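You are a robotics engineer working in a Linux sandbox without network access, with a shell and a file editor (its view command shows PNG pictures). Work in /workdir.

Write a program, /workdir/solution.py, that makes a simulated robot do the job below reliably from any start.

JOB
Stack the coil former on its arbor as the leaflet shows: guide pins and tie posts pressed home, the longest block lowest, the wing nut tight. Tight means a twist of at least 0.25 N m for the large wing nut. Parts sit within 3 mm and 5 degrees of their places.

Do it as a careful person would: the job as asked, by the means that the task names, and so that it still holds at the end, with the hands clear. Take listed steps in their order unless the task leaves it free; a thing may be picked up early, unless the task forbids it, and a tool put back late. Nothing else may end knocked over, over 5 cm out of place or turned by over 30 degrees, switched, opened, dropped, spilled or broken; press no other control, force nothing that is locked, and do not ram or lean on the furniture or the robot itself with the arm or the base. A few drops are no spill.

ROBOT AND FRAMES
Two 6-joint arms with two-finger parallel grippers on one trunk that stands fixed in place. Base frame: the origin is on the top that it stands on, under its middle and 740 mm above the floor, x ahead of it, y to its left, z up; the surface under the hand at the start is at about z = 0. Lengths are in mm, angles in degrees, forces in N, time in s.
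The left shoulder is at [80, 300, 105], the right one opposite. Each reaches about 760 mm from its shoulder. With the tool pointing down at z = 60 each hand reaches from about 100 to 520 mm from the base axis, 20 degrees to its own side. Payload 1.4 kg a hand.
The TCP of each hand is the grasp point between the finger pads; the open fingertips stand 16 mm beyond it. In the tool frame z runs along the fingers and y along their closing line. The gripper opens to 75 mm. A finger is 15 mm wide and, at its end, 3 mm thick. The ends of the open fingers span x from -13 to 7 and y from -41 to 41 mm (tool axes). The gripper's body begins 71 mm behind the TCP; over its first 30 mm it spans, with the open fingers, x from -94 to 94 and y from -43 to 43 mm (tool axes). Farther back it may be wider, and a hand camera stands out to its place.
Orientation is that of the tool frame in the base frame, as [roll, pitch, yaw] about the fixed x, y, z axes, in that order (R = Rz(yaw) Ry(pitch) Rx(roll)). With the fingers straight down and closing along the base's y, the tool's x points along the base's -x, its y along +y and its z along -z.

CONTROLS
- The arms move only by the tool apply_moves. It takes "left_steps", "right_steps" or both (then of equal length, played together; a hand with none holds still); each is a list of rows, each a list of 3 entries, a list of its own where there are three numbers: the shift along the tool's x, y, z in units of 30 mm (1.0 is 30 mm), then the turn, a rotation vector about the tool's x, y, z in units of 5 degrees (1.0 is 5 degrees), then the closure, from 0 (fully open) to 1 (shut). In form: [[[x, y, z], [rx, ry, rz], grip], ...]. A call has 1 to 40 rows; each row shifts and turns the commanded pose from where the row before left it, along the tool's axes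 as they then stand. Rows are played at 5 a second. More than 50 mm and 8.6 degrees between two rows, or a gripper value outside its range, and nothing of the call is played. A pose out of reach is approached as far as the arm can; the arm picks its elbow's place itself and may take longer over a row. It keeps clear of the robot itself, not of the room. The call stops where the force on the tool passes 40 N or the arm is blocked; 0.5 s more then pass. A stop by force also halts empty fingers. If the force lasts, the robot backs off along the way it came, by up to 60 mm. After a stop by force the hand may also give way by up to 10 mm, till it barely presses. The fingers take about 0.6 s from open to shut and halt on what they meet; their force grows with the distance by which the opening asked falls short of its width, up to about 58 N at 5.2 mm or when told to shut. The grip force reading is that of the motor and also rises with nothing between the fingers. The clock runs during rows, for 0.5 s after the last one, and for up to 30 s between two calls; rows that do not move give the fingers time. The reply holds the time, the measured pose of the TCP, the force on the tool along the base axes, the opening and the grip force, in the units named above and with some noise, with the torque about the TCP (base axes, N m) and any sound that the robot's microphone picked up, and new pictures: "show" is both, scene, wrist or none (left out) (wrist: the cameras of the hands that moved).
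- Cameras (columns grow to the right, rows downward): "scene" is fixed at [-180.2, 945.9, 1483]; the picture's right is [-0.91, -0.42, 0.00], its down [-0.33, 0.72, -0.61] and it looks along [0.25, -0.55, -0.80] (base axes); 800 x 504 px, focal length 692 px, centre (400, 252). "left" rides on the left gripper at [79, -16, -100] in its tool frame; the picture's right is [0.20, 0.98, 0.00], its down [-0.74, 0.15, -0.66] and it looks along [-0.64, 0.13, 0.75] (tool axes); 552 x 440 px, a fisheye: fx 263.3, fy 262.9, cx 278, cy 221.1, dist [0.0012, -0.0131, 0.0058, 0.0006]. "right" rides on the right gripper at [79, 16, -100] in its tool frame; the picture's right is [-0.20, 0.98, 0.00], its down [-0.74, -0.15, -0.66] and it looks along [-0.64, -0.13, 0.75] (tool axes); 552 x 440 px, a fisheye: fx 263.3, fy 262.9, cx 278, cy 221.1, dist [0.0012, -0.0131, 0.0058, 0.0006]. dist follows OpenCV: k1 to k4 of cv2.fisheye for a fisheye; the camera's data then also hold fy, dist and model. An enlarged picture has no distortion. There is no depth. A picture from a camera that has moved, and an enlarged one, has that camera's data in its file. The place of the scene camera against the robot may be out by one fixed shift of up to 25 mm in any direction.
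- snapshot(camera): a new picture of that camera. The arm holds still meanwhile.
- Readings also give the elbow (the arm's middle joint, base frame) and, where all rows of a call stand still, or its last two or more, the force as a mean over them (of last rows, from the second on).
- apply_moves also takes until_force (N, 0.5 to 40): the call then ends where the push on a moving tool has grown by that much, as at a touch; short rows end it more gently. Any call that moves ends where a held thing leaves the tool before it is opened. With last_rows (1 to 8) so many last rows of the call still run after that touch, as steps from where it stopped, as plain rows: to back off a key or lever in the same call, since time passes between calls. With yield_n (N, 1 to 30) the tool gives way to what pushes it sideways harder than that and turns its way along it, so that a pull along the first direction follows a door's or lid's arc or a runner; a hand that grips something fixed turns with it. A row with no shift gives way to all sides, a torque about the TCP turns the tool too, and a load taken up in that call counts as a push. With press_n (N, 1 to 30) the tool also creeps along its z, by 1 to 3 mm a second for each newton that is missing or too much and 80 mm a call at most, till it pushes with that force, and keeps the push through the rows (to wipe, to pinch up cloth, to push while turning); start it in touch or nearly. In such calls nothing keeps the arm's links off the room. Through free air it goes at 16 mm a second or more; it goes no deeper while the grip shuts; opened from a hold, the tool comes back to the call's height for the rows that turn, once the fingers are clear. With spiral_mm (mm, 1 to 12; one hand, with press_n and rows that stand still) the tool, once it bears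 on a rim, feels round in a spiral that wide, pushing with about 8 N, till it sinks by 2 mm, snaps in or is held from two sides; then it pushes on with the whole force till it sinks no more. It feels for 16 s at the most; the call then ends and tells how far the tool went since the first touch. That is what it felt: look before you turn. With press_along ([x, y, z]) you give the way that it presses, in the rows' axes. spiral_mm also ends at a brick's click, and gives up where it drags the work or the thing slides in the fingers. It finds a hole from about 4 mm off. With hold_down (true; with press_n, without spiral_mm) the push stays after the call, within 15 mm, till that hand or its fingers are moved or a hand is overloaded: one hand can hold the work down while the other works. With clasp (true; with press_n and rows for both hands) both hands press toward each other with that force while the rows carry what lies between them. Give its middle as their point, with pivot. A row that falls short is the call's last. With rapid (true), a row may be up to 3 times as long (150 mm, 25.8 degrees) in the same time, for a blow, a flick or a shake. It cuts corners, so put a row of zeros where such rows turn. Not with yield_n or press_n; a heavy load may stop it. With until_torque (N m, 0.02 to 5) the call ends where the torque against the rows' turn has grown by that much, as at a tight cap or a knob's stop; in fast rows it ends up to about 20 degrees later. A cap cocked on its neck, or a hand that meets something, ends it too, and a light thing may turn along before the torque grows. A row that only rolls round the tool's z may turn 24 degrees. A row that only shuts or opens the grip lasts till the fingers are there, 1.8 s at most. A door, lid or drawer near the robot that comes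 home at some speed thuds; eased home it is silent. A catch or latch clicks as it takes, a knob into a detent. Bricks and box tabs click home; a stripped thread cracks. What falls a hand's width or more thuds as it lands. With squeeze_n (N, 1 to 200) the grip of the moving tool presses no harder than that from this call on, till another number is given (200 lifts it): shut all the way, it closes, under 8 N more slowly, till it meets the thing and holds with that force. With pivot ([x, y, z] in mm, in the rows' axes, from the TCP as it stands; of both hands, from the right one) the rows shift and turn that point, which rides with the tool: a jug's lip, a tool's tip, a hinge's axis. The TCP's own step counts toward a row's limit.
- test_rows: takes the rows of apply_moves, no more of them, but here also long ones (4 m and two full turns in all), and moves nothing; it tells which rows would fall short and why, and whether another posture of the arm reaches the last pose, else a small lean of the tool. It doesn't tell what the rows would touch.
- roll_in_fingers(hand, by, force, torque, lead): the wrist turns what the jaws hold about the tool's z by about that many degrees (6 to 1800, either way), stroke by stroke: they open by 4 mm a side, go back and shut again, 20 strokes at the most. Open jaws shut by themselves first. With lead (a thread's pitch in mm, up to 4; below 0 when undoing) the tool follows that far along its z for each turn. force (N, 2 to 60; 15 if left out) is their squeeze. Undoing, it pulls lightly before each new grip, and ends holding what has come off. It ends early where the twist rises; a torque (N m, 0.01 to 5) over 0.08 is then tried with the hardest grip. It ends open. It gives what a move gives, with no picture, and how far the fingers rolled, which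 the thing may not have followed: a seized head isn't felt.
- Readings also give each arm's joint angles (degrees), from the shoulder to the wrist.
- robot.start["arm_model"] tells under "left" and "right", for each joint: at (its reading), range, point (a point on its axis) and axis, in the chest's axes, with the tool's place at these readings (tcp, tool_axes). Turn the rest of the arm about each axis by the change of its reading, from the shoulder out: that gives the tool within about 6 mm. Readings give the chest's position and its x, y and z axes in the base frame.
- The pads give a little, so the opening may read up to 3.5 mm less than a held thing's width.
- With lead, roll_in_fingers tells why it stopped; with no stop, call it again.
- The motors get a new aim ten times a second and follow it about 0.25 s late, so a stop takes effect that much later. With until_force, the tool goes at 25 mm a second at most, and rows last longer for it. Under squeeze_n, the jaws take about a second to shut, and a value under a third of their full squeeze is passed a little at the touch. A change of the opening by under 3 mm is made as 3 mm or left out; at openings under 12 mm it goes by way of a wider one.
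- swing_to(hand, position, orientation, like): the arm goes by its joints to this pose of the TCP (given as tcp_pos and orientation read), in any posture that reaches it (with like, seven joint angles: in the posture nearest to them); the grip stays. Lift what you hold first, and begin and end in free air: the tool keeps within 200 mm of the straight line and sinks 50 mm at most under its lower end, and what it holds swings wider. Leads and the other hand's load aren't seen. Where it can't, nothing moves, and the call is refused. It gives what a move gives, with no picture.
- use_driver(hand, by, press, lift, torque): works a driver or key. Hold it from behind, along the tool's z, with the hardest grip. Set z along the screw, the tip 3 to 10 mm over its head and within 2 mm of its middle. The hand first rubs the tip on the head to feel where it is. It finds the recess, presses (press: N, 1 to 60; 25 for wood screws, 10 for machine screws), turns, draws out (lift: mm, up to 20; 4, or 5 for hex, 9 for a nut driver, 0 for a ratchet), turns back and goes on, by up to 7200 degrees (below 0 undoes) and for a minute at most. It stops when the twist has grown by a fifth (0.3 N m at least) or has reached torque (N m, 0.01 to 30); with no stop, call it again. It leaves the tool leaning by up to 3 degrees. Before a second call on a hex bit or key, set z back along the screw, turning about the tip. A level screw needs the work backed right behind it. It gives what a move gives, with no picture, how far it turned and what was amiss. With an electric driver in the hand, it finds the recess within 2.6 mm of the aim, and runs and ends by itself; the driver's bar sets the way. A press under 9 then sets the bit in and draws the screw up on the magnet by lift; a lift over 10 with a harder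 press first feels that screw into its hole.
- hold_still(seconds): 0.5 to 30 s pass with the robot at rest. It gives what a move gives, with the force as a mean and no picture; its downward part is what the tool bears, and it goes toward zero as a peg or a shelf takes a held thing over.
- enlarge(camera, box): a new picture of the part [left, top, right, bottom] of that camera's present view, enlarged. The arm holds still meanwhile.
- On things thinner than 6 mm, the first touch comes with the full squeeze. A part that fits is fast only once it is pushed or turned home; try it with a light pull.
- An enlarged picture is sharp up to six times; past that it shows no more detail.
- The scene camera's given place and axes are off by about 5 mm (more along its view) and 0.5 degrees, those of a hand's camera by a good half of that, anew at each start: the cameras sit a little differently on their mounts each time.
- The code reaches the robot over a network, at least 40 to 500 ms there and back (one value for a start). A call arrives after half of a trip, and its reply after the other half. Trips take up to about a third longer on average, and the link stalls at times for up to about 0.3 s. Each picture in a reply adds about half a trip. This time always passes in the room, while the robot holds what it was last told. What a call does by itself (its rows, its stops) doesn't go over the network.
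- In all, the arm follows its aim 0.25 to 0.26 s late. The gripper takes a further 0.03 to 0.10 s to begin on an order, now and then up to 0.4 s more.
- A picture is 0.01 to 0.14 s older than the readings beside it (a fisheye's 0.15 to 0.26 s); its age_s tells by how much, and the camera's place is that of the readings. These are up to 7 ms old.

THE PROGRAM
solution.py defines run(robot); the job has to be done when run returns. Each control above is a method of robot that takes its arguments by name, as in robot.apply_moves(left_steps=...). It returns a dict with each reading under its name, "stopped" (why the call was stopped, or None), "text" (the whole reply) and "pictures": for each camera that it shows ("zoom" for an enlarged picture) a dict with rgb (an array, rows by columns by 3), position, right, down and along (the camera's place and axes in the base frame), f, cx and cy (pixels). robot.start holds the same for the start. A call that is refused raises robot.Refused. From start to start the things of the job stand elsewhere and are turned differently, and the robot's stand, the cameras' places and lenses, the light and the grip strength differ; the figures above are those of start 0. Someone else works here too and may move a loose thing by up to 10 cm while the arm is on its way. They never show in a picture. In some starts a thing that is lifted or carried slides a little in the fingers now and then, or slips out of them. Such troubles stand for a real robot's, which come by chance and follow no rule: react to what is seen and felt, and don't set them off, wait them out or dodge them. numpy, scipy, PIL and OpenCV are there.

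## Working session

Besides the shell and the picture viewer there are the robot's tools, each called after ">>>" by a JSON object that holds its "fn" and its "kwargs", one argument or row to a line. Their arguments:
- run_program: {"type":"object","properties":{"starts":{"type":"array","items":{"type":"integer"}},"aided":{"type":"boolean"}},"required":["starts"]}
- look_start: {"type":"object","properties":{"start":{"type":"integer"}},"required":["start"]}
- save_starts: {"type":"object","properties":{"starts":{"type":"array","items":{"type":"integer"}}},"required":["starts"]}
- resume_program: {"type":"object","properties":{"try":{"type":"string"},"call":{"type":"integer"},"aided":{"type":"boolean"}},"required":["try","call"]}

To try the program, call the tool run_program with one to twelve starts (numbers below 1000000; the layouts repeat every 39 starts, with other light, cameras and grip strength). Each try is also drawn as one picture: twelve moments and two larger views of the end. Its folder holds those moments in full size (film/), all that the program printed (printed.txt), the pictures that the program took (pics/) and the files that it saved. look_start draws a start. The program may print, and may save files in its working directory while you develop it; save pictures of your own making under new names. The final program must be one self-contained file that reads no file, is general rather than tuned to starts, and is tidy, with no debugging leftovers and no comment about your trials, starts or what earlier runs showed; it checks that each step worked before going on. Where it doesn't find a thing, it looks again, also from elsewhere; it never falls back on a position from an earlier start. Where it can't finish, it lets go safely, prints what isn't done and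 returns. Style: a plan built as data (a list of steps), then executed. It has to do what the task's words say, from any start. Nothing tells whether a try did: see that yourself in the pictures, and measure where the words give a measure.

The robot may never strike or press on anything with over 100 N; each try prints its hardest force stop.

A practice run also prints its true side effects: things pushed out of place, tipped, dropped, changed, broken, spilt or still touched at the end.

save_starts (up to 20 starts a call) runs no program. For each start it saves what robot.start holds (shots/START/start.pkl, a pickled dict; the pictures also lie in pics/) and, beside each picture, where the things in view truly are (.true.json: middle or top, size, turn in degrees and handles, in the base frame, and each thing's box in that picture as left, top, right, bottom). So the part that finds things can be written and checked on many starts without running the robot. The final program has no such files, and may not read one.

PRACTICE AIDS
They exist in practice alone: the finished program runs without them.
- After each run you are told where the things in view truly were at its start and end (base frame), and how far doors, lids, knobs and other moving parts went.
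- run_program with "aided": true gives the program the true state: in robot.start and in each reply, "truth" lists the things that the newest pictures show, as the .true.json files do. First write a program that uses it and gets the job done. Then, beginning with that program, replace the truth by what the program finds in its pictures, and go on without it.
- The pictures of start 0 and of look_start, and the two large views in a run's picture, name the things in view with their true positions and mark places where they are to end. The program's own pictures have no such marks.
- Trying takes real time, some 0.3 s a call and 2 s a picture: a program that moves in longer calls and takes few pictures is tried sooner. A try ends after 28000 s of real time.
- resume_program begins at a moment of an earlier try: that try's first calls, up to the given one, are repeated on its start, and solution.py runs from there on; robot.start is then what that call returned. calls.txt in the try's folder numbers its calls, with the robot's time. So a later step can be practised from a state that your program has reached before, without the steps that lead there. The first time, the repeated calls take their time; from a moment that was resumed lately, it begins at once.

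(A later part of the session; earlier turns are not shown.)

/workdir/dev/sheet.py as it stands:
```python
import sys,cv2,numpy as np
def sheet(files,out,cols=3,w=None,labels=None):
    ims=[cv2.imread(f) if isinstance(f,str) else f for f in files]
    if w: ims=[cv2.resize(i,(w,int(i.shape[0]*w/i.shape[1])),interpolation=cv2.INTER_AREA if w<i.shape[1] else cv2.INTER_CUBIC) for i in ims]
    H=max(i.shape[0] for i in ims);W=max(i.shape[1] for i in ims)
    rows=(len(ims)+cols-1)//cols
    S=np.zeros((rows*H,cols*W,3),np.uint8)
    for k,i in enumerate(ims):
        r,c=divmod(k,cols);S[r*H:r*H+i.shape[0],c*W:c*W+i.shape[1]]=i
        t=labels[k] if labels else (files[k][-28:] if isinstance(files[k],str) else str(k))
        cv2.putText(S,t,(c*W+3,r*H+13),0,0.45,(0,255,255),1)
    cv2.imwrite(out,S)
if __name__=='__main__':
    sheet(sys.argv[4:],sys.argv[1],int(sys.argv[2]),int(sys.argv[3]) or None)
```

>>> {"fn": "run_program", "kwargs": {
  "starts": [12]
}}

```text
start 12: the program ran to its end; ended at 1 s after 8 calls; force stops 0; side effects: none; picture: runs/004_start12/film.png
truly, at the start (base frame, mm): cheek plate middle [261.0, 375.0, 17.0], turned 12.0 degrees; red former block middle [420.0, -423.0, 6.0], turned 166.0 degrees; cheek plate middle [279.0, 289.0, 17.0], turned 12.0 degrees; yellow former block middle [472.0, -293.0, 6.0], turned 81.0 degrees; cheek plate middle [297.0, 203.0, 17.0], turned 12.0 degrees; green former block middle [455.0, -127.0, 6.0], turned 128.0 degrees; cheek plate middle [398.0, 404.0, 17.0], turned 12.0 degrees; blue former block middle [210.0, -171.0, 6.0], turned 130.0 degrees; cheek plate middle [416.0, 318.0, 17.0], turned 12.0 degrees; white former block middle [317.0, -232.0, 6.0], turned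 153.0 degrees; cheek plate middle [434.0, 232.0, 17.0], turned 12.0 degrees; guide pin middle [318.0, -155.0, 59.0], turned -67.0 degrees; guide pin middle [364.0, -135.0, 59.0], turned -67.0 degrees; brass tie post middle [329.0, 65.0, 6.0], turned -138.0 degrees; brass tie post middle [219.0, -8.0, 7.0], turned -92.0 degrees; large wing nut middle [468.0, 92.0, 11.0], turned -37.0 degrees
truly, at the end (base frame, mm): cheek plate middle [261.0, 375.0, 17.0], turned 12.0 degrees; red former block middle [420.0, -423.0, 6.0], turned 166.0 degrees; cheek plate middle [279.0, 289.0, 17.0], turned 12.0 degrees; yellow former block middle [472.0, -293.0, 6.0], turned 81.0 degrees; cheek plate middle [297.0, 203.0, 17.0], turned 12.0 degrees; green former block middle [455.0, -127.0, 6.0], turned 128.0 degrees; cheek plate middle [398.0, 404.0, 17.0], turned 12.0 degrees; blue former block middle [210.0, -171.0, 6.0], turned 130.0 degrees; cheek plate middle [416.0, 318.0, 17.0], turned 12.0 degrees; white former block middle [317.0, -232.0, 6.0], turned 153.0 degrees; cheek plate middle [434.0, 232.0, 17.0], turned 12.0 degrees; guide pin middle [318.0, -155.0, 59.0], turned -67.0 degrees; guide pin middle [364.0, -135.0, 59.0], turned -67.0 degrees; brass tie post middle [329.0, 65.0, 6.0], turned -138.0 degrees; brass tie post middle [219.0, -8.0, 7.0], turned -92.0 degrees; large wing nut middle [468.0, 92.0, 11.0], turned -37.0 degrees
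ition': array([ -23.1, -223. , 1063.1]), 'right': array([ 0.6596, -0.7516,  0.    ]), 'down': array([-0.6972, -0.6118, -0.3737]), 'along': array([ 0.2809,  0.2465, -0.9275]), 'f': 2670.4, 'cx': -123.4, 'cy': 977.0, 'age_s': 0.092, 'rgb': (504, 800, 3)} None dict_keys(['stopped', 'text', '3.88 times; it has an f, cx and cy of its own', 'pictures'])
l2 {'position': array([ -23.1, -223. , 1063.1]), 'right': array([ 0.6596, -0.7516,  0.    ]), 'down': array([-0.6972, -0.6118, -0.3737]), 'along': array([ 0.2809,  0.2465, -0.9275]), 'f': 2670.4, 'cx': -627.4, 'cy': 821.9, 'age_s': 0.073, 'rgb': (504, 800, 3)} None dict_keys(['stopped', 'text', '3.88 times; it has an f, cx and cy of its own', 'pictures'])
l3 {'position': array([ -23.1, -223. , 1063.1]), 'right': array([ 0.6596, -0.7516,  0.    ]), 'down': array([-0.6972, -0.6118, -0.3737]), 'along': array([ 0.2809,  0.2465, -0.9275]), 'f': 2670.4, 'cx': -104.0, 'cy': 744.4, 'age_s': 0.11, 'rgb': (504, 800, 3)} None dict_keys(['stopped', 'text', '3.88 times; it has an f, cx and cy of its own', 'pictures'])
l4 {'position': array([ -23.1, -223. , 1063.1]), 'right': array([ 0.6596, -0.7516,  0.    ]), 'down': array([-0.6972, -0.6118, -0.3737]), 'along': array([ 0.2809,  0.2465, -0.9275]), 'f': 2670.4, 'cx': -472.3, 'cy': 473.0, 'age_s': 0.091, 'rgb': (504, 800, 3)} None dict_keys(['stopped', 'text', '3.88 times; it has an f, cx and cy of its own', 'pictures'])
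arbor {'position': array([ -23.1, -223. , 1063.1]), 'right': array([ 0.6596, -0.7516,  0.    ]), 'down': array([-0.6972, -0.6118, -0.3737]), 'along': array([ 0.2809,  0.2465, -0.9275]), 'f': 2314.3, 'cx': 248.8, 'cy': 376.3, 'age_s': 0.072, 'rgb': (504, 800, 3)} None dict_keys(['stopped', 'text', '3.36 times; it has an f, cx and cy of its own', 'pictures'])
holder {'position': array([ -23.1, -223. , 1063.1]), 'right': array([ 0.6596, -0.7516,  0.    ]), 'down': array([-0.6972, -0.6118, -0.3737]), 'along': array([ 0.2809,  0.2465, -0.9275]), 'f': 3061.3, 'cx': 88.9, 'cy': 38.7, 'age_s': 0.109, 'rgb': (504, 800, 3)} None dict_keys(['stopped', 'text', '4.44 times; it has an f, cx and cy of its own', 'pictures'])
tray {'position': array([ -23.1, -223. , 1063.1]), 'right': array([ 0.6596, -0.7516,  0.    ]), 'down': array([-0.6972, -0.6118, -0.3737]), 'along': array([ 0.2809,  0.2465, -0.9275]), 'f': 1928.6, 'cx': 722.0, 'cy': 537.6, 'age_s': 0.09, 'rgb': (504, 800, 3)} None dict_keys(['stopped', 'text', '2.80 times; it has an f, cx and cy of its own', 'pictures'])
```

```bash
cd /workdir; ls runs/004_start12 runs/004_start12/pics; cat runs/004_start12/calls.txt; cd runs/004_start12; python3 ../../dev/sheet.py ../../tmp/s.png 2 0 l1.png l2.png l3.png l4.png;  python3 ../../dev/sheet.py ../../tmp/s2.png 2 0 arbor.png holder.png tray.png leaf.png
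```

```text
runs/004_start12:
arbor.png
calls.txt
film
film.png
holder.png
l1.png
l2.png
l3.png
l4.png
leaf.png
pics
printed.txt
solution.py
tray.png

runs/004_start12/pics:
000_left.json
000_left.png
000_right.json
000_right.png
000_scene.json
000_scene.png
001_zoom.json
001_zoom.png
002_zoom.json
002_zoom.png
003_zoom.json
003_zoom.png
004_zoom.json
004_zoom.png
005_zoom.json
005_zoom.png
006_zoom.json
006_zoom.png
007_zoom.json
007_zoom.png
008_zoom.json
008_zoom.png
1 0.1 s enlarge
2 0.3 s enlarge
3 0.5 s enlarge
4 0.6 s enlarge
5 0.8 s enlarge
6 1.0 s enlarge
7 1.2 s enlarge
8 1.4 s enlarge
```

View /workdir/tmp/s.png

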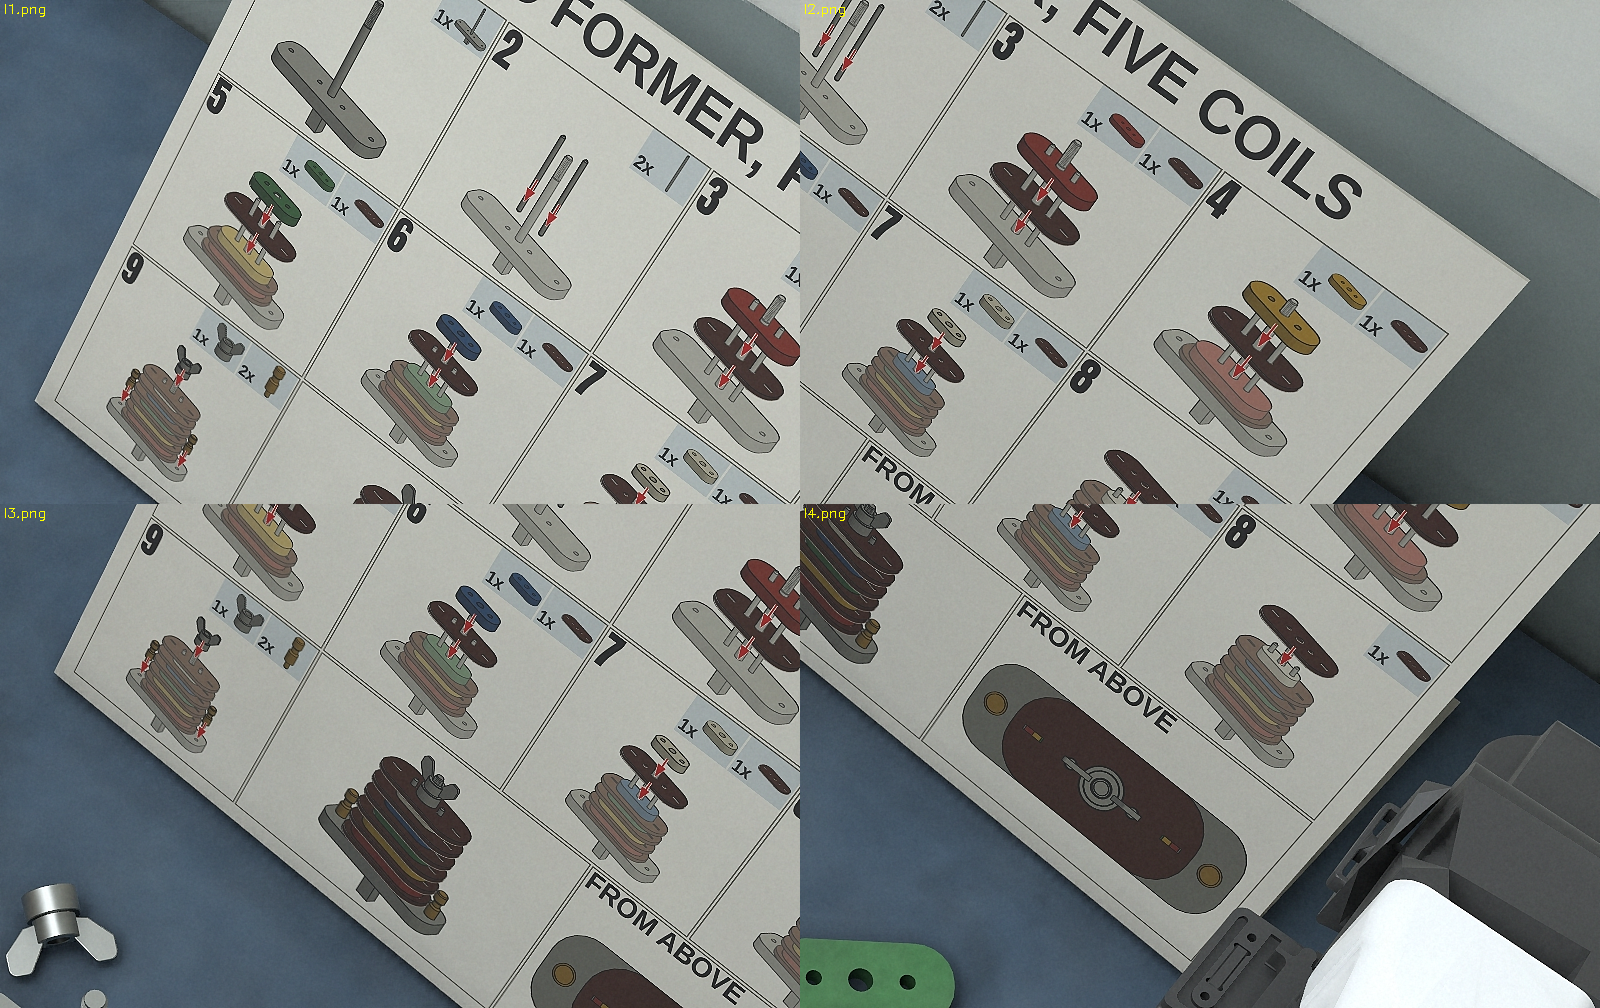

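View /workdir/tmp/s2.png

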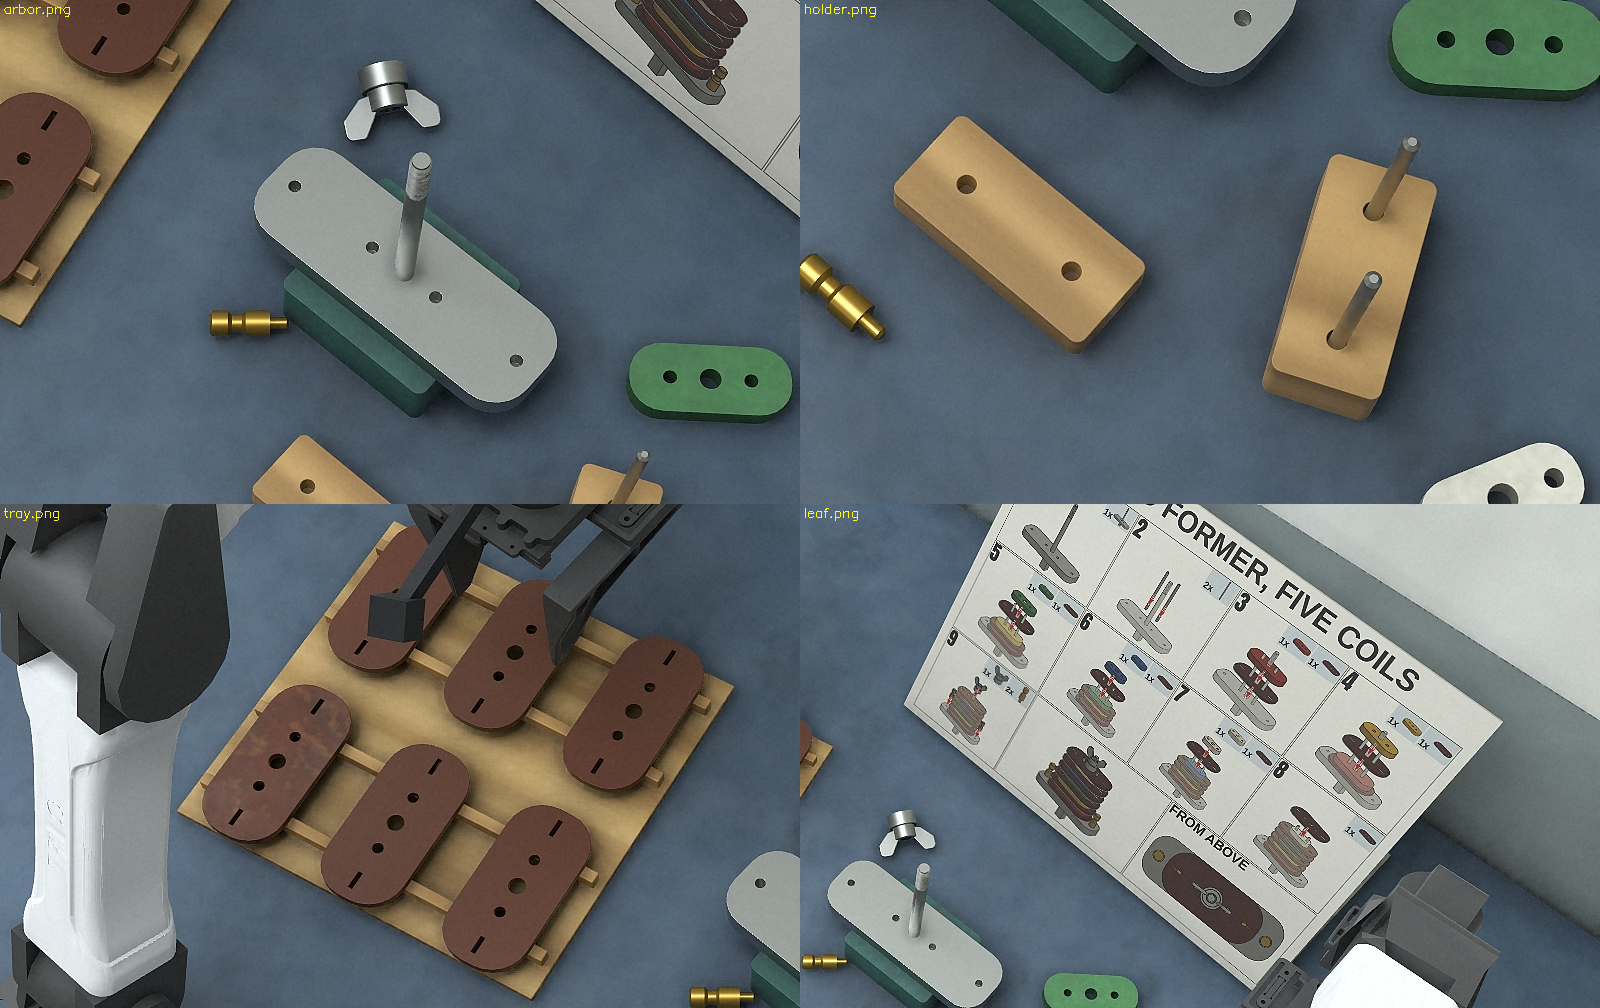

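```bash
cd /workdir; cat > solution.py <<'E'
import numpy as np, cv2, time
def run(robot):
    def show(tag,r,h='left'):
        print(tag,r['t'],r[h+'_tcp_pos'],r[h+'_orientation'],r[h+'_ft_force'],r[h+'_joint angles'],r['stopped'],'wall %.1f'%(time.time()-t0))
    t0=time.time()
    show('start',robot.start)
    def mv(v,w=(0,0,0),n=1,g=0,**k):
        return robot.apply_moves(left_steps=[[[x/30/n for x in v],[x/5/n for x in w],g]]*n,show='none',**k)
    for i in range(2): r=mv((0,0,0)); show('zero',r)
    print(r['text']); print(r.keys())
    r=mv((0,0,-60),n=4); show('up60',r)
    r=mv((0,0,0)); show('zero',r)
    for ax in range(3):
        for s in (1,-1):
            for i in range(7):
                v=[0,0,0]; v[ax]=s*1.0
                r=mv(v); show(str(v),r)
    r=mv((0,0,0),n=20); show('zero20',r)
    r=robot.snapshot(camera='left'); print(r['text'],r.keys(),time.time()-t0)
    r=robot.enlarge(camera='left',box=[140,110,416,330]); print(r['text'],time.time()-t0)
    r=robot.enlarge(camera='left',box=[0,0,552,440]) if 0 else r
    r=robot.test_rows(left_steps=[[[0,0,20],[0,0,0],0]]); print(r['text'])
    r=robot.swing_to(hand='left',position=[350,100,220],orientation=[180,0,135]); print(r['text'],time.time()-t0)
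    r=robot.hold_still(seconds=1); print(r['text'],time.time()-t0)
E
```

```text
(no output)
```

>>> {"fn": "run_program", "kwargs": {
  "starts": [12]
}}

```text
start 12: the program crashed; ended at 43 s after 51 calls; force stops 0; side effects: none; picture: runs/005_start12/film.png
truly, at the start (base frame, mm): cheek plate middle [261.0, 375.0, 17.0], turned 12.0 degrees; red former block middle [420.0, -423.0, 6.0], turned 166.0 degrees; cheek plate middle [279.0, 289.0, 17.0], turned 12.0 degrees; yellow former block middle [472.0, -293.0, 6.0], turned 81.0 degrees; cheek plate middle [297.0, 203.0, 17.0], turned 12.0 degrees; green former block middle [455.0, -127.0, 6.0], turned 128.0 degrees; cheek plate middle [398.0, 404.0, 17.0], turned 12.0 degrees; blue former block middle [210.0, -171.0, 6.0], turned 130.0 degrees; cheek plate middle [416.0, 318.0, 17.0], turned 12.0 degrees; white former block middle [317.0, -232.0, 6.0], turned 153.0 degrees; cheek plate middle [434.0, 232.0, 17.0], turned 12.0 degrees; guide pin middle [318.0, -155.0, 59.0], turned -67.0 degrees; guide pin middle [364.0, -135.0, 59.0], turned -67.0 degrees; brass tie post middle [329.0, 65.0, 6.0], turned -138.0 degrees; brass tie post middle [219.0, -8.0, 7.0], turned -92.0 degrees; large wing nut middle [468.0, 92.0, 11.0], turned -37.0 degrees
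truly, at the end (base frame, mm): cheek plate middle [261.0, 375.0, 17.0], turned 12.0 degrees; red former block middle [420.0, -423.0, 6.0], turned 166.0 degrees; cheek plate middle [279.0, 289.0, 17.0], turned 12.0 degrees; yellow former block middle [472.0, -293.0, 6.0], turned 81.0 degrees; cheek plate middle [297.0, 203.0, 17.0], turned 12.0 degrees; green former block middle [455.0, -127.0, 6.0], turned 128.0 degrees; cheek plate middle [398.0, 404.0, 17.0], turned 12.0 degrees; blue former block middle [210.0, -171.0, 6.0], turned 130.0 degrees; cheek plate middle [416.0, 318.0, 17.0], turned 12.0 degrees; white former block middle [317.0, -232.0, 6.0], turned 153.0 degrees; cheek plate middle [434.0, 232.0, 17.0], turned 12.0 degrees; guide pin middle [318.0, -155.0, 59.0], turned -67.0 degrees; guide pin middle [364.0, -135.0, 59.0], turned -67.0 degrees; brass tie post middle [329.0, 65.0, 6.0], turned -138.0 degrees; brass tie post middle [219.0, -8.0, 7.0], turned -92.0 degrees; large wing nut middle [468.0, 92.0, 11.0], turned -37.0 degrees
-179.3, -0.5, 180.0] [0.0, 0.3, 0.8] [0.2, 25.3, 0.0, 68.4, 86.9, 89.3, 0.2] None wall 22.9
[0, 0, 1.0] 29.9 [395.0, 296.4, 148.0] [-179.3, -0.5, 180.0] [-0.1, 0.9, 0.1] [0.2, 25.3, 0.0, 68.4, 86.8, 89.3, 0.2] None wall 23.6
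[0, 0, 1.0] 30.7 [396.1, 296.4, 147.8] [-179.3, -0.3, -180.0] [0.4, -0.5, 1.2] [0.2, 25.3, 0.0, 68.4, 86.6, 89.3, 0.2] None wall 24.3
[0, 0, 1.0] 31.6 [397.0, 296.4, 147.8] [-179.3, 0.0, -180.0] [0.7, 0.5, 0.5] [0.2, 25.3, 0.0, 68.4, 86.3, 89.3, 0.2] None wall 24.9
[0, 0, 1.0] 32.4 [397.2, 296.5, 146.5] [-179.3, 0.0, -180.0] [0.3, 0.0, 0.9] [0.2, 25.3, 0.0, 68.7, 86.0, 89.3, 0.2] None wall 25.6
[0, 0, -1.0] 33.2 [397.4, 296.4, 146.4] [-179.3, 0.1, -180.0] [-0.1, 0.7, 0.0] [0.2, 25.3, 0.0, 68.7, 85.9, 89.3, 0.2] None wall 26.3
[0, 0, -1.0] 34.0 [397.4, 296.4, 146.4] [-179.3, 0.1, -180.0] [1.1, 1.0, 0.4] [0.2, 25.3, 0.0, 68.7, 85.9, 89.3, 0.2] None wall 26.9
[0, 0, -1.0] 34.8 [397.4, 296.4, 146.5] [-179.3, 0.1, -180.0] [0.2, -0.8, 0.2] [0.2, 25.3, 0.0, 68.7, 86.0, 89.3, 0.2] None wall 27.8
[0, 0, -1.0] 35.7 [397.4, 296.4, 146.5] [-179.3, 0.1, -180.0] [0.1, 0.4, 0.0] [0.2, 25.3, 0.0, 68.7, 86.0, 89.3, 0.2] None wall 28.4
[0, 0, -1.0] 36.5 [397.3, 296.4, 146.6] [-179.3, 0.0, -180.0] [-0.4, -0.4, -0.7] [0.2, 25.3, 0.0, 68.6, 86.0, 89.3, 0.2] None wall 29.1
[0, 0, -1.0] 37.3 [396.0, 296.2, 147.0] [-179.3, -0.3, 180.0] [-0.9, -0.6, -0.6] [0.2, 25.3, 0.0, 68.6, 86.4, 89.3, 0.2] None wall 29.7
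[0, 0, -1.0] 38.1 [395.9, 296.5, 148.6] [-179.3, -0.3, 180.0] [-1.8, -0.1, -2.0] [0.2, 25.3, 0.0, 68.2, 86.8, 89.3, 0.2] None wall 30.2
zero20 42.7 [395.5, 296.5, 148.6] [-179.3, -0.4, -180.0] [-2.1, 0.8, -1.0] [0.2, 25.3, 0.0, 68.2, 86.9, 89.3, 0.2] None wall 33.5
taken dict_keys(['stopped', 'text', 'taken', 'pictures']) 35.01757526397705
1.69 times; it has an f, cx and cy of its own 36.04110932350159
every row is in reach
Traceback (most recent call last):
  File "solution.py", line 23, in run
    r=robot.swing_to(hand='left',position=[350,100,220],orientation=[180,0,135]); print(r['text'],time.time()-t0)
Refused: it found no way there; nothing moved
```

```bash
cd /workdir; cat runs/005*/printed.txt
```

```text
start 0.0 [397.0, 293.7, 114.1] [-179.3, -0.8, -179.9] [-0.1, 0.7, 0.8] [0.6, 25.2, 0.0, 76.4, 79.2, 89.3, 0.7] None wall 0.0
zero 0.8 [397.0, 293.4, 114.1] [-179.2, -0.8, -179.9] [-0.1, 0.3, 0.0] [0.6, 25.2, 0.0, 76.4, 79.2, 89.2, 0.7] None wall 0.7
zero 1.6 [397.0, 293.4, 114.1] [-179.2, -0.8, -179.9] [0.0, 0.3, 0.1] [0.6, 25.2, 0.0, 76.4, 79.2, 89.2, 0.7] None wall 1.2
t: 1.6
left_tcp_pos: [397.0, 293.4, 114.1]
left_orientation: [-179.2, -0.8, -179.9]
left_ft_force: [0.0, 0.3, 0.1]
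left_mean force: [-0.03, -0.15, -0.09]
left_torque: [0.0, -0.01, -0.03]
left_grip_width: 74.9
left_grasp_force: 0.0
left_joint angles: [0.6, 25.2, 0.0, 76.4, 79.2, 89.2, 0.7]
left_elbow: [191.9, 298.8, 344.2]
right_tcp_pos: [397.8, -293.9, 121.4]
right_orientation: [179.3, -1.3, 179.8]
right_ft_force: [1.0, 0.4, 0.0]
right_mean force: [-0.08, -0.06, -0.07]
right_torque: [0.03, 0.0, 0.0]
right_grip_width: 74.9
right_grasp_force: 0.1
right_joint angles: [0.6, 25.9, 0.0, 73.7, 81.6, 89.2, 0.8]
right_elbow: [194.9, -298.9, 342.0]
left joints allow a turn about the tool's z of: [120.0, -120.0]
chest position: [-0.1, -0.2, 105.1]
chest axes: [[1.0, 0.0, 0.0], [0.0, 1.0, 0.0], [0.0, 0.0, 1.0]]
dict_keys(['stopped', 'text', 't', 'left_tcp_pos', 'left_orientation', 'left_ft_force', 'left_mean force', 'left_torque', 'left_grip_width', 'left_grasp_force', 'left_joint angles', 'left_elbow', 'right_tcp_pos', 'right_orientation', 'right_ft_force', 'right_mean force', 'right_torque', 'right_grip_width', 'right_grasp_force', 'right_joint angles', 'right_elbow', "left joints allow a turn about the tool's z of", 'chest position', 'chest axes', 'pictures'])
up60 2.8 [397.6, 293.7, 151.2] [-179.2, 0.2, -179.9] [-0.8, -0.7, -1.1] [0.6, 25.3, 0.0, 67.4, 87.0, 89.2, 0.7] None wall 2.1
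zero 3.7 [397.0, 293.6, 151.5] [-179.3, 0.1, -180.0] [-1.2, -0.2, -0.3] [0.6, 25.3, 0.0, 67.5, 87.1, 89.3, 0.7] None wall 2.6
[1.0, 0, 0] 4.6 [397.0, 293.7, 151.4] [-179.2, 0.1, -179.9] [0.0, 0.0, 0.5] [0.6, 25.3, 0.0, 67.5, 87.1, 89.3, 0.7] None wall 3.3
[1.0, 0, 0] 5.4 [397.0, 293.7, 151.4] [-179.3, 0.1, -179.9] [0.3, 0.2, -0.3] [0.6, 25.3, 0.0, 67.5, 87.1, 89.3, 0.7] None wall 3.9
[1.0, 0, 0] 6.2 [397.0, 293.5, 151.4] [-179.2, 0.1, -180.0] [1.0, 0.0, 1.1] [0.6, 25.3, 0.0, 67.5, 87.0, 89.3, 0.7] None wall 4.8
[1.0, 0, 0] 7.0 [395.0, 293.9, 149.5] [-179.3, -0.4, -179.9] [2.1, 0.4, 0.2] [0.6, 25.2, 0.0, 68.1, 87.0, 89.3, 0.7] None wall 5.5
[1.0, 0, 0] 7.8 [392.7, 293.9, 147.1] [-179.3, -1.0, -179.9] [1.9, -0.2, 0.9] [0.6, 25.2, 0.0, 68.9, 87.0, 89.3, 0.7] None wall 6.1
[1.0, 0, 0] 8.7 [392.7, 293.8, 147.1] [-179.3, -1.0, -179.9] [1.2, 0.3, 0.9] [0.6, 25.2, 0.0, 68.9, 87.0, 89.3, 0.7] None wall 6.7
[1.0, 0, 0] 9.5 [392.0, 293.9, 146.4] [-179.3, -1.2, -179.9] [1.9, 0.1, 0.6] [0.6, 25.2, 0.0, 69.1, 87.0, 89.3, 0.7] None wall 7.4
[-1.0, 0, 0] 10.3 [391.6, 293.9, 145.6] [-179.3, -1.4, -179.9] [1.2, -0.5, 0.9] [0.6, 25.2, 0.0, 69.3, 86.9, 89.3, 0.7] None wall 8.0
[-1.0, 0, 0] 11.1 [391.7, 293.9, 145.6] [-179.3, -1.4, -179.9] [0.8, -0.1, 0.1] [0.6, 25.2, 0.0, 69.2, 86.9, 89.3, 0.7] None wall 8.6
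[-1.0, 0, 0] 11.9 [391.7, 293.9, 145.6] [-179.3, -1.4, -179.9] [-0.1, -0.3, -0.4] [0.6, 25.2, 0.0, 69.2, 87.0, 89.3, 0.7] None wall 9.5
[-1.0, 0, 0] 12.7 [391.7, 293.9, 145.7] [-179.3, -1.4, -179.9] [-1.2, 1.0, -1.1] [0.6, 25.3, 0.0, 69.1, 87.0, 89.3, 0.7] None wall 10.1
[-1.0, 0, 0] 13.6 [392.0, 293.8, 145.8] [-179.3, -1.3, -179.9] [-1.3, -1.0, -0.4] [0.6, 25.3, 0.0, 69.1, 87.0, 89.3, 0.7] None wall 10.7
[-1.0, 0, 0] 14.4 [392.4, 293.6, 146.2] [-179.3, -1.3, -180.0] [-1.6, -0.5, -1.5] [0.7, 25.3, 0.0, 68.9, 87.0, 89.2, 0.7] None wall 11.2
[-1.0, 0, 0] 15.2 [394.4, 293.3, 148.4] [-179.3, -0.7, -180.0] [-2.1, -0.3, -1.1] [0.6, 25.3, 0.0, 68.3, 87.1, 89.3, 0.7] None wall 11.7
[0, 1.0, 0] 16.0 [394.5, 293.7, 148.4] [-179.3, -0.7, -179.9] [-1.6, 0.3, -1.6] [0.6, 25.3, 0.0, 68.3, 87.0, 89.3, 0.7] None wall 12.2
[0, 1.0, 0] 16.8 [394.4, 294.1, 148.3] [-179.3, -0.7, -179.9] [-1.1, -0.3, -0.9] [0.5, 25.3, 0.0, 68.3, 87.0, 89.3, 0.7] None wall 12.8
[0, 1.0, 0] 17.6 [394.4, 294.1, 148.3] [-179.3, -0.7, -179.9] [-1.0, 0.3, -0.7] [0.5, 25.3, 0.0, 68.3, 87.0, 89.3, 0.7] None wall 13.6
[0, 1.0, 0] 18.4 [394.4, 295.0, 148.3] [-179.3, -0.7, -179.9] [-2.4, -1.0, -0.6] [0.4, 25.3, 0.0, 68.3, 87.0, 89.3, 0.6] None wall 14.2
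[0, 1.0, 0] 19.3 [394.4, 296.6, 148.2] [-179.3, -0.6, -179.8] [-0.9, 0.2, -1.0] [0.1, 25.3, 0.0, 68.3, 87.0, 89.3, 0.4] None wall 14.8
[0, 1.0, 0] 20.1 [394.3, 298.3, 148.2] [-179.3, -0.6, -179.8] [-1.3, -0.2, 0.0] [-0.1, 25.3, 0.0, 68.4, 87.0, 89.3, 0.1] None wall 15.5
[0, 1.0, 0] 20.9 [394.3, 298.4, 148.2] [-179.3, -0.6, -179.8] [-0.6, -0.9, -0.3] [-0.1, 25.3, 0.0, 68.4, 87.0, 89.3, 0.1] None wall 16.2
[0, -1.0, 0] 21.7 [394.4, 298.3, 148.3] [-179.3, -0.7, -179.8] [-0.6, -1.1, -1.1] [-0.1, 25.3, 0.0, 68.3, 87.0, 89.3, 0.1] None wall 16.8
[0, -1.0, 0] 22.5 [394.4, 298.1, 148.3] [-179.3, -0.7, -179.8] [-1.0, 0.1, 0.1] [-0.1, 25.3, 0.0, 68.3, 87.0, 89.3, 0.1] None wall 17.4
[0, -1.0, 0] 23.4 [394.4, 297.9, 148.3] [-179.3, -0.7, -179.9] [-0.8, -0.1, -1.0] [0.0, 25.3, 0.0, 68.3, 87.0, 89.3, 0.1] None wall 18.3
[0, -1.0, 0] 24.2 [394.3, 297.1, 148.4] [-179.3, -0.6, 180.0] [-0.8, 0.3, -0.1] [0.1, 25.3, 0.0, 68.3, 87.0, 89.3, 0.1] None wall 18.9
[0, -1.0, 0] 25.0 [394.3, 296.7, 148.4] [-179.3, -0.6, 180.0] [-1.5, 0.5, -1.6] [0.2, 25.3, 0.0, 68.3, 87.0, 89.3, 0.1] None wall 19.5
[0, -1.0, 0] 25.9 [394.4, 296.6, 148.3] [-179.3, -0.7, 179.9] [-1.2, 1.3, -0.5] [0.2, 25.3, 0.0, 68.3, 87.0, 89.3, 0.1] None wall 20.1
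[0, -1.0, 0] 26.7 [394.4, 296.6, 148.3] [-179.3, -0.7, 179.9] [-1.1, 0.2, -1.5] [0.2, 25.3, 0.0, 68.3, 87.0, 89.3, 0.2] None wall 20.6
[0, 0, 1.0] 27.5 [394.5, 296.5, 148.2] [-179.3, -0.6, 180.0] [-0.3, 1.0, 1.0] [0.2, 25.3, 0.0, 68.3, 87.0, 89.3, 0.2] None wall 21.3
[0, 0, 1.0] 28.3 [394.5, 296.5, 148.2] [-179.3, -0.6, 180.0] [-0.8, 0.6, 0.5] [0.2, 25.3, 0.0, 68.3, 87.0, 89.3, 0.2] None wall 21.9
[0, 0, 1.0] 29.1 [394.9, 296.4, 148.1] [-179.3, -0.5, 180.0] [0.0, 0.3, 0.8] [0.2, 25.3, 0.0, 68.4, 86.9, 89.3, 0.2] None wall 22.9
[0, 0, 1.0] 29.9 [395.0, 296.4, 148.0] [-179.3, -0.5, 180.0] [-0.1, 0.9, 0.1] [0.2, 25.3, 0.0, 68.4, 86.8, 89.3, 0.2] None wall 23.6
[0, 0, 1.0] 30.7 [396.1, 296.4, 147.8] [-179.3, -0.3, -180.0] [0.4, -0.5, 1.2] [0.2, 25.3, 0.0, 68.4, 86.6, 89.3, 0.2] None wall 24.3
[0, 0, 1.0] 31.6 [397.0, 296.4, 147.8] [-179.3, 0.0, -180.0] [0.7, 0.5, 0.5] [0.2, 25.3, 0.0, 68.4, 86.3, 89.3, 0.2] None wall 24.9
[0, 0, 1.0] 32.4 [397.2, 296.5, 146.5] [-179.3, 0.0, -180.0] [0.3, 0.0, 0.9] [0.2, 25.3, 0.0, 68.7, 86.0, 89.3, 0.2] None wall 25.6
[0, 0, -1.0] 33.2 [397.4, 296.4, 146.4] [-179.3, 0.1, -180.0] [-0.1, 0.7, 0.0] [0.2, 25.3, 0.0, 68.7, 85.9, 89.3, 0.2] None wall 26.3
[0, 0, -1.0] 34.0 [397.4, 296.4, 146.4] [-179.3, 0.1, -180.0] [1.1, 1.0, 0.4] [0.2, 25.3, 0.0, 68.7, 85.9, 89.3, 0.2] None wall 26.9
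[0, 0, -1.0] 34.8 [397.4, 296.4, 146.5] [-179.3, 0.1, -180.0] [0.2, -0.8, 0.2] [0.2, 25.3, 0.0, 68.7, 86.0, 89.3, 0.2] None wall 27.8
[0, 0, -1.0] 35.7 [397.4, 296.4, 146.5] [-179.3, 0.1, -180.0] [0.1, 0.4, 0.0] [0.2, 25.3, 0.0, 68.7, 86.0, 89.3, 0.2] None wall 28.4
[0, 0, -1.0] 36.5 [397.3, 296.4, 146.6] [-179.3, 0.0, -180.0] [-0.4, -0.4, -0.7] [0.2, 25.3, 0.0, 68.6, 86.0, 89.3, 0.2] None wall 29.1
[0, 0, -1.0] 37.3 [396.0, 296.2, 147.0] [-179.3, -0.3, 180.0] [-0.9, -0.6, -0.6] [0.2, 25.3, 0.0, 68.6, 86.4, 89.3, 0.2] None wall 29.7
[0, 0, -1.0] 38.1 [395.9, 296.5, 148.6] [-179.3, -0.3, 180.0] [-1.8, -0.1, -2.0] [0.2, 25.3, 0.0, 68.2, 86.8, 89.3, 0.2] None wall 30.2
zero20 42.7 [395.5, 296.5, 148.6] [-179.3, -0.4, -180.0] [-2.1, 0.8, -1.0] [0.2, 25.3, 0.0, 68.2, 86.9, 89.3, 0.2] None wall 33.5
taken dict_keys(['stopped', 'text', 'taken', 'pictures']) 35.01757526397705
1.69 times; it has an f, cx and cy of its own 36.04110932350159
every row is in reach
Traceback (most recent call last):
  File "solution.py", line 23, in run
    r=robot.swing_to(hand='left',position=[350,100,220],orientation=[180,0,135]); print(r['text'],time.time()-t0)
Refused: it found no way there; nothing moved
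```

```bash
cd /workdir; cat > dev/kin.py <<'E'
import numpy as np, cv2, math, time
from scipy.spatial.transform import Rotation
RAD=math.pi/180
def rot(v): return cv2.Rodrigues(np.asarray(v,float))[0]
def rotvec(R): return Rotation.from_matrix(R).as_rotvec()
def Rx(a): return rot([a*RAD,0,0])
def Ry(a): return rot([0,a*RAD,0])
def Rz(a): return rot([0,0,a*RAD])
def pose(R=None,p=(0,0,0)):
    T=np.eye(4)
    if R is not None: T[:3,:3]=R
    T[:3,3]=p
    return T
def inv(T): return pose(T[:3,:3].T,-T[:3,:3].T@T[:3,3])
def apply(T,P): return np.asarray(P,float)@T[:3,:3].T+T[:3,3]
def unit(v):
    v=np.asarray(v,float); return v/np.linalg.norm(v)
def rpy(o): return Rz(o[2])@Ry(o[1])@Rx(o[0])
def to_rpy(R): return Rotation.from_matrix(R).as_euler('xyz',degrees=True)
def ortho(R):
    u,_,v=np.linalg.svd(R); return u@v
def cam_pose(p): return pose(ortho(np.array([p['right'],p['down'],p['along']]).T),p['position'])
L1,L2,L3,O3,L4,L5,ZS=20.,264.,245.,60.,74.,165.7,105.
LO=np.array([-148,-88,2,-88,2,-118.]);HI=np.array([173,118,175,88,178,118.])
def frames(q,s):
    """s=+1 left, -1 right. returns joint points, axes, tool pose"""
    R1=Rz(-s*q[0]); p1=np.array([60,300*s,ZS]); p2=p1+R1@[L1,0,0]
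    R2=R1@Ry(q[1]); p3=p2+R2@[0,0,L2]
    R3=R2@Ry(q[2]); p4=p3+R3@[-O3,0,L3]
    R4=R3@Ry(q[3]); p5=p4+R4@[0,0,L4]
    R5=R4@Rx(-s*(q[4]-90)); pt=p5+R5@[0,0,L5]
    R6=R5@Rz(-s*q[5])
    y=R1[:,1]
    return np.array([p1,p2,p3,p4,p5,pt]),np.array([[0,0,-s],y,y,y,-s*R4[:,0],-s*R5[:,2]]),pose(R6,pt)
def fk(q,s): return frames(q,s)[2]
def jac(q,s,at=None):
    P,A,T=frames(q,s); at=T[:3,3] if at is None else at
    return np.vstack([np.cross(A,at-P).T*RAD,A.T])
def ik(T,s):
    z=T[:3,2]; w=T[:3,3]-L5*z-[60,300*s,ZS]
    a=math.atan2(w[1],w[0]); R1=Rz(a/RAD); zl=R1.T@z
    q5=90+s*math.asin(max(-1,min(1,zl[1])))/RAD
    t=math.atan2(zl[0],zl[2])%(2*math.pi)
    r=math.hypot(w[0],w[1])-L1-L4*math.sin(t); h=w[2]-L4*math.cos(t)
    F=math.hypot(L3,O3); c=(r*r+h*h-L2*L2-F*F)/(2*L2*F)
    if abs(c)>1: return None
    e=math.acos(c); q2=(math.atan2(r,h)-math.atan2(F*math.sin(e),L2+F*c))/RAD
    q3=(e+math.atan2(O3,L3))/RAD; q4=(t/RAD-q2-q3+180)%360-180
    R5=R1@Ry(t/RAD)@Rx(-s*(q5-90)); x=R5.T@T[:3,0]
    return np.array([-s*a/RAD,q2,q3,q4,q5,-s*math.atan2(x[1],x[0])/RAD])
def margin(q): return -99 if q is None else float(min((q-LO).min(),(HI-q).min()))
def tool(p,heading,lean=0,side=0):
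    """heading: direction in which the camera looks (tool -x); lean>0: fingers point ahead"""
    return pose(Rz(heading)@Ry(180-lean)@Rx(side),p)
E
python3 - <<'E'
import sys; sys.path.insert(0,'/workdir/dev')
from kin import *
import pickle
np.set_printoptions(precision=2,suppress=True,linewidth=150)
for st in (0,1,5,12,20):
    S=pickle.load(open(f'/workdir/shots/{st}/start.pkl','rb'))
    for h,s in (('left',1),('right',-1)):
        m=S['arm_model'][h]; q=np.delete(m['at'],2)
        T=fk(q,s); A=np.array(m['tool_axes']).T
        Tm=pose(ortho(A),np.array(m['tcp'])+[0,0,105])
        M=inv(Tm)@cam_pose(S['pictures'][h]);p=S['pictures'][h]
        print(st,h,T[:3,3]-Tm[:3,3],T[:3,3]-S[h+'_tcp_pos'],rotvec(T[:3,:3].T@ortho(A))/RAD,ik(Tm,s)-q,'mount',M[:3,3],M[:3,2],p['f'],p['cx'],p['cy'],p['rgb'].shape,p.get('model'), np.abs(frames(q,s)[1]-np.delete(np.array(m['axis']),2,0)).max().round(3))
for st in range(39):
    try: S=pickle.load(open(f'/workdir/shots/{st}/start.pkl','rb'))
    except: continue
    print(st,S['left_tcp_pos'],S['right_tcp_pos'],[(S['pictures'][h]['f'],S['pictures'][h].get('model')) for h in('left','right')])
E
```

```text
0 left [44.01  0.1   0.05] [43.91  0.2   0.05] [-0.  0. -0.] [  0.09 -10.27  13.98  -3.7    0.     0.09] mount [ 79.64 -15.91 -99.42] [-0.64  0.13  0.75] 263.3 278.0 221.1 (440, 552, 3) fisheye 0.0
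0 right [43.95 -0.23 -0.17] [43.85 -0.23 -0.17] [0. 0. 0.] [  0.12 -10.39  14.15  -3.76   0.     0.12] mount [  78.65   15.99 -100.66] [-0.64 -0.14  0.75] 263.3 278.0 221.1 (440, 552, 3) fisheye 0.0
1 left [44.01  0.14 -0.29] [44.01  0.04 -0.39] [-0.   -0.   -0.01] [  0.1  -10.13  13.69  -3.56   0.     0.1 ] mount [ 79.53 -15.86 -99.46] [-0.64  0.13  0.75] 263.3 278.0 221.1 (440, 552, 3) fisheye 0.0
1 right [44.01 -0.16 -0.33] [43.91 -0.16 -0.13] [ 0.  0. -0.] [  0.11 -10.38  14.12  -3.74   0.     0.1 ] mount [  78.4    16.13 -100.49] [-0.64 -0.13  0.75] 263.3 278.0 221.1 (440, 552, 3) fisheye 0.0
5 left [43.97  0.02 -0.09] [43.87  0.02  0.01] [ 0.    0.   -0.01] [  0.08 -10.2   13.85  -3.65  -0.01   0.09] mount [ 79.6 -16.  -99.4] [-0.64  0.13  0.76] 263.3 278.0 221.1 (440, 552, 3) fisheye 0.0
5 right [43.97 -0.28 -0.4 ] [44.07 -0.08 -0.4 ] [ 0.   -0.   -0.01] [  0.11 -10.37  14.14  -3.77  -0.     0.1 ] mount [  78.33   16.28 -100.58] [-0.64 -0.13  0.76] 263.3 278.0 221.1 (440, 552, 3) fisheye 0.0
12 left [44.01  0.07 -0.  ] [44.11  0.17 -0.1 ] [-0.    0.01 -0.01] [  0.09 -10.2   13.86  -3.66  -0.     0.1 ] mount [ 79.48 -15.93 -99.34] [-0.64  0.13  0.75] 263.3 278.0 221.1 (440, 552, 3) fisheye 0.0
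12 right [43.98 -0.2  -0.44] [43.88 -0.2  -0.64] [ 0.  0. -0.] [  0.1  -10.37  14.11  -3.74  -0.     0.1 ] mount [  78.37   16.2  -100.56] [-0.64 -0.13  0.75] 263.3 278.0 221.1 (440, 552, 3) fisheye 0.0
20 left [44.01  0.13  0.09] [43.91  0.13  0.09] [-0.    0.01  0.  ] [  0.11 -10.22  13.91  -3.69   0.     0.11] mount [ 79.54 -15.83 -99.36] [-0.64  0.13  0.75] 263.3 278.0 221.1 (440, 552, 3) fisheye 0.0
20 right [43.98  0.7  -0.36] [43.88  0.6  -0.36] [-0.  0. -0.] [ -0.04 -10.37  14.13  -3.75  -0.    -0.05] mount [  78.52   16.02 -100.5 ] [-0.64 -0.13  0.75] 263.3 278.0 221.1 (440, 552, 3) fisheye 0.0
0 [397.7, 294.6, 118.4] [397.3, -293.5, 124.7] [(263.3, 'fisheye'), (263.3, 'fisheye')]
1 [395.2, 294.1, 109.5] [397.6, -294.2, 122.0] [(263.3, 'fisheye'), (263.3, 'fisheye')]
2 [397.3, 294.5, 114.0] [397.6, -294.6, 121.5] [(263.3, 'fisheye'), (263.3, 'fisheye')]
3 [397.6, 295.1, 115.2] [397.7, -294.6, 121.2] [(263.3, 'fisheye'), (263.3, 'fisheye')]
4 [397.6, 294.1, 114.8] [397.5, -294.9, 122.1] [(263.3, 'fisheye'), (263.3, 'fisheye')]
5 [397.2, 294.4, 114.0] [397.7, -295.1, 121.2] [(263.3, 'fisheye'), (263.3, 'fisheye')]
6 [396.8, 294.6, 112.6] [398.9, -294.4, 121.6] [(263.3, 'fisheye'), (263.3, 'fisheye')]
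7 [396.9, 294.3, 114.5] [397.9, -294.9, 121.7] [(263.3, 'fisheye'), (263.3, 'fisheye')]
8 [396.7, 293.9, 115.5] [204.5, -518.3, 122.1] [(263.3, 'fisheye'), (263.3, 'fisheye')]
9 [397.0, 293.9, 114.1] [398.3, -294.1, 121.7] [(263.3, 'fisheye'), (263.3, 'fisheye')]
10 [395.9, 294.6, 114.3] [397.7, -295.1, 121.1] [(263.3, 'fisheye'), (263.3, 'fisheye')]
11 [397.9, 294.0, 120.9] [397.1, -294.1, 126.1] [(263.3, 'fisheye'), (263.3, 'fisheye')]
12 [397.0, 293.7, 114.1] [397.8, -294.2, 121.5] [(263.3, 'fisheye'), (263.3, 'fisheye')]
13 [396.9, 293.6, 115.6] [397.8, -294.2, 122.3] [(263.3, 'fisheye'), (263.3, 'fisheye')]
14 [396.8, 293.9, 113.8] [398.3, -294.1, 121.3] [(263.3, 'fisheye'), (263.3, 'fisheye')]
15 [397.4, 293.8, 114.7] [397.8, -294.8, 121.8] [(263.3, 'fisheye'), (263.3, 'fisheye')]
16 [396.3, 294.5, 114.6] [397.5, -293.8, 121.2] [(263.3, 'fisheye'), (263.3, 'fisheye')]
17 [397.3, 294.4, 114.0] [397.1, -295.1, 121.6] [(263.3, 'fisheye'), (263.3, 'fisheye')]
18 [397.2, 294.4, 114.0] [397.3, -293.8, 121.4] [(263.3, 'fisheye'), (263.3, 'fisheye')]
19 [397.9, 294.3, 110.3] [397.7, -294.8, 121.4] [(263.3, 'fisheye'), (263.3, 'fisheye')]
20 [397.7, 293.6, 114.9] [397.6, -294.8, 121.8] [(263.3, 'fisheye'), (263.3, 'fisheye')]
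21 [396.9, 293.7, 114.0] [397.0, -294.3, 121.3] [(263.3, 'fisheye'), (263.3, 'fisheye')]
22 [396.9, 294.1, 113.0] [398.2, -295.0, 121.5] [(263.3, 'fisheye'), (263.3, 'fisheye')]
23 [396.9, 294.1, 111.4] [398.1, -293.8, 121.4] [(263.3, 'fisheye'), (263.3, 'fisheye')]
24 [212.7, 513.3, 113.6] [397.6, -294.4, 121.2] [(263.3, 'fisheye'), (263.3, 'fisheye')]
25 [398.0, 294.3, 114.4] [397.2, -294.9, 121.6] [(263.3, 'fisheye'), (263.3, 'fisheye')]
27 [397.1, 295.0, 114.6] [397.8, -295.0, 121.5] [(263.3, 'fisheye'), (263.3, 'fisheye')]
28 [396.8, 294.5, 103.5] [397.5, -295.0, 121.4] [(263.3, 'fisheye'), (263.3, 'fisheye')]
29 [396.4, 294.3, 105.3] [398.1, -295.0, 125.8] [(263.3, 'fisheye'), (263.3, 'fisheye')]
30 [396.9, 294.7, 111.5] [398.2, -294.2, 121.2] [(263.3, 'fisheye'), (263.3, 'fisheye')]
31 [397.4, 294.8, 107.5] [397.5, -294.3, 120.6] [(263.3, 'fisheye'), (263.3, 'fisheye')]
32 [397.6, 294.2, 114.0] [397.5, -293.8, 121.5] [(263.3, 'fisheye'), (263.3, 'fisheye')]
33 [396.7, 294.3, 114.6] [397.7, -295.1, 121.6] [(263.3, 'fisheye'), (263.3, 'fisheye')]
34 [397.4, 294.2, 116.9] [397.7, -294.3, 123.7] [(263.3, 'fisheye'), (263.3, 'fisheye')]
35 [398.0, 294.3, 113.7] [398.4, -293.9, 121.2] [(263.3, 'fisheye'), (263.3, 'fisheye')]
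36 [397.2, 294.2, 114.2] [397.8, -294.3, 121.3] [(263.3, 'fisheye'), (263.3, 'fisheye')]
37 [397.4, 294.5, 114.7] [397.9, -294.5, 121.3] [(263.3, 'fisheye'), (263.3, 'fisheye')]
38 [398.0, 293.9, 114.7] [397.3, -294.7, 122.0] [(263.3, 'fisheye'), (263.3, 'fisheye')]
```

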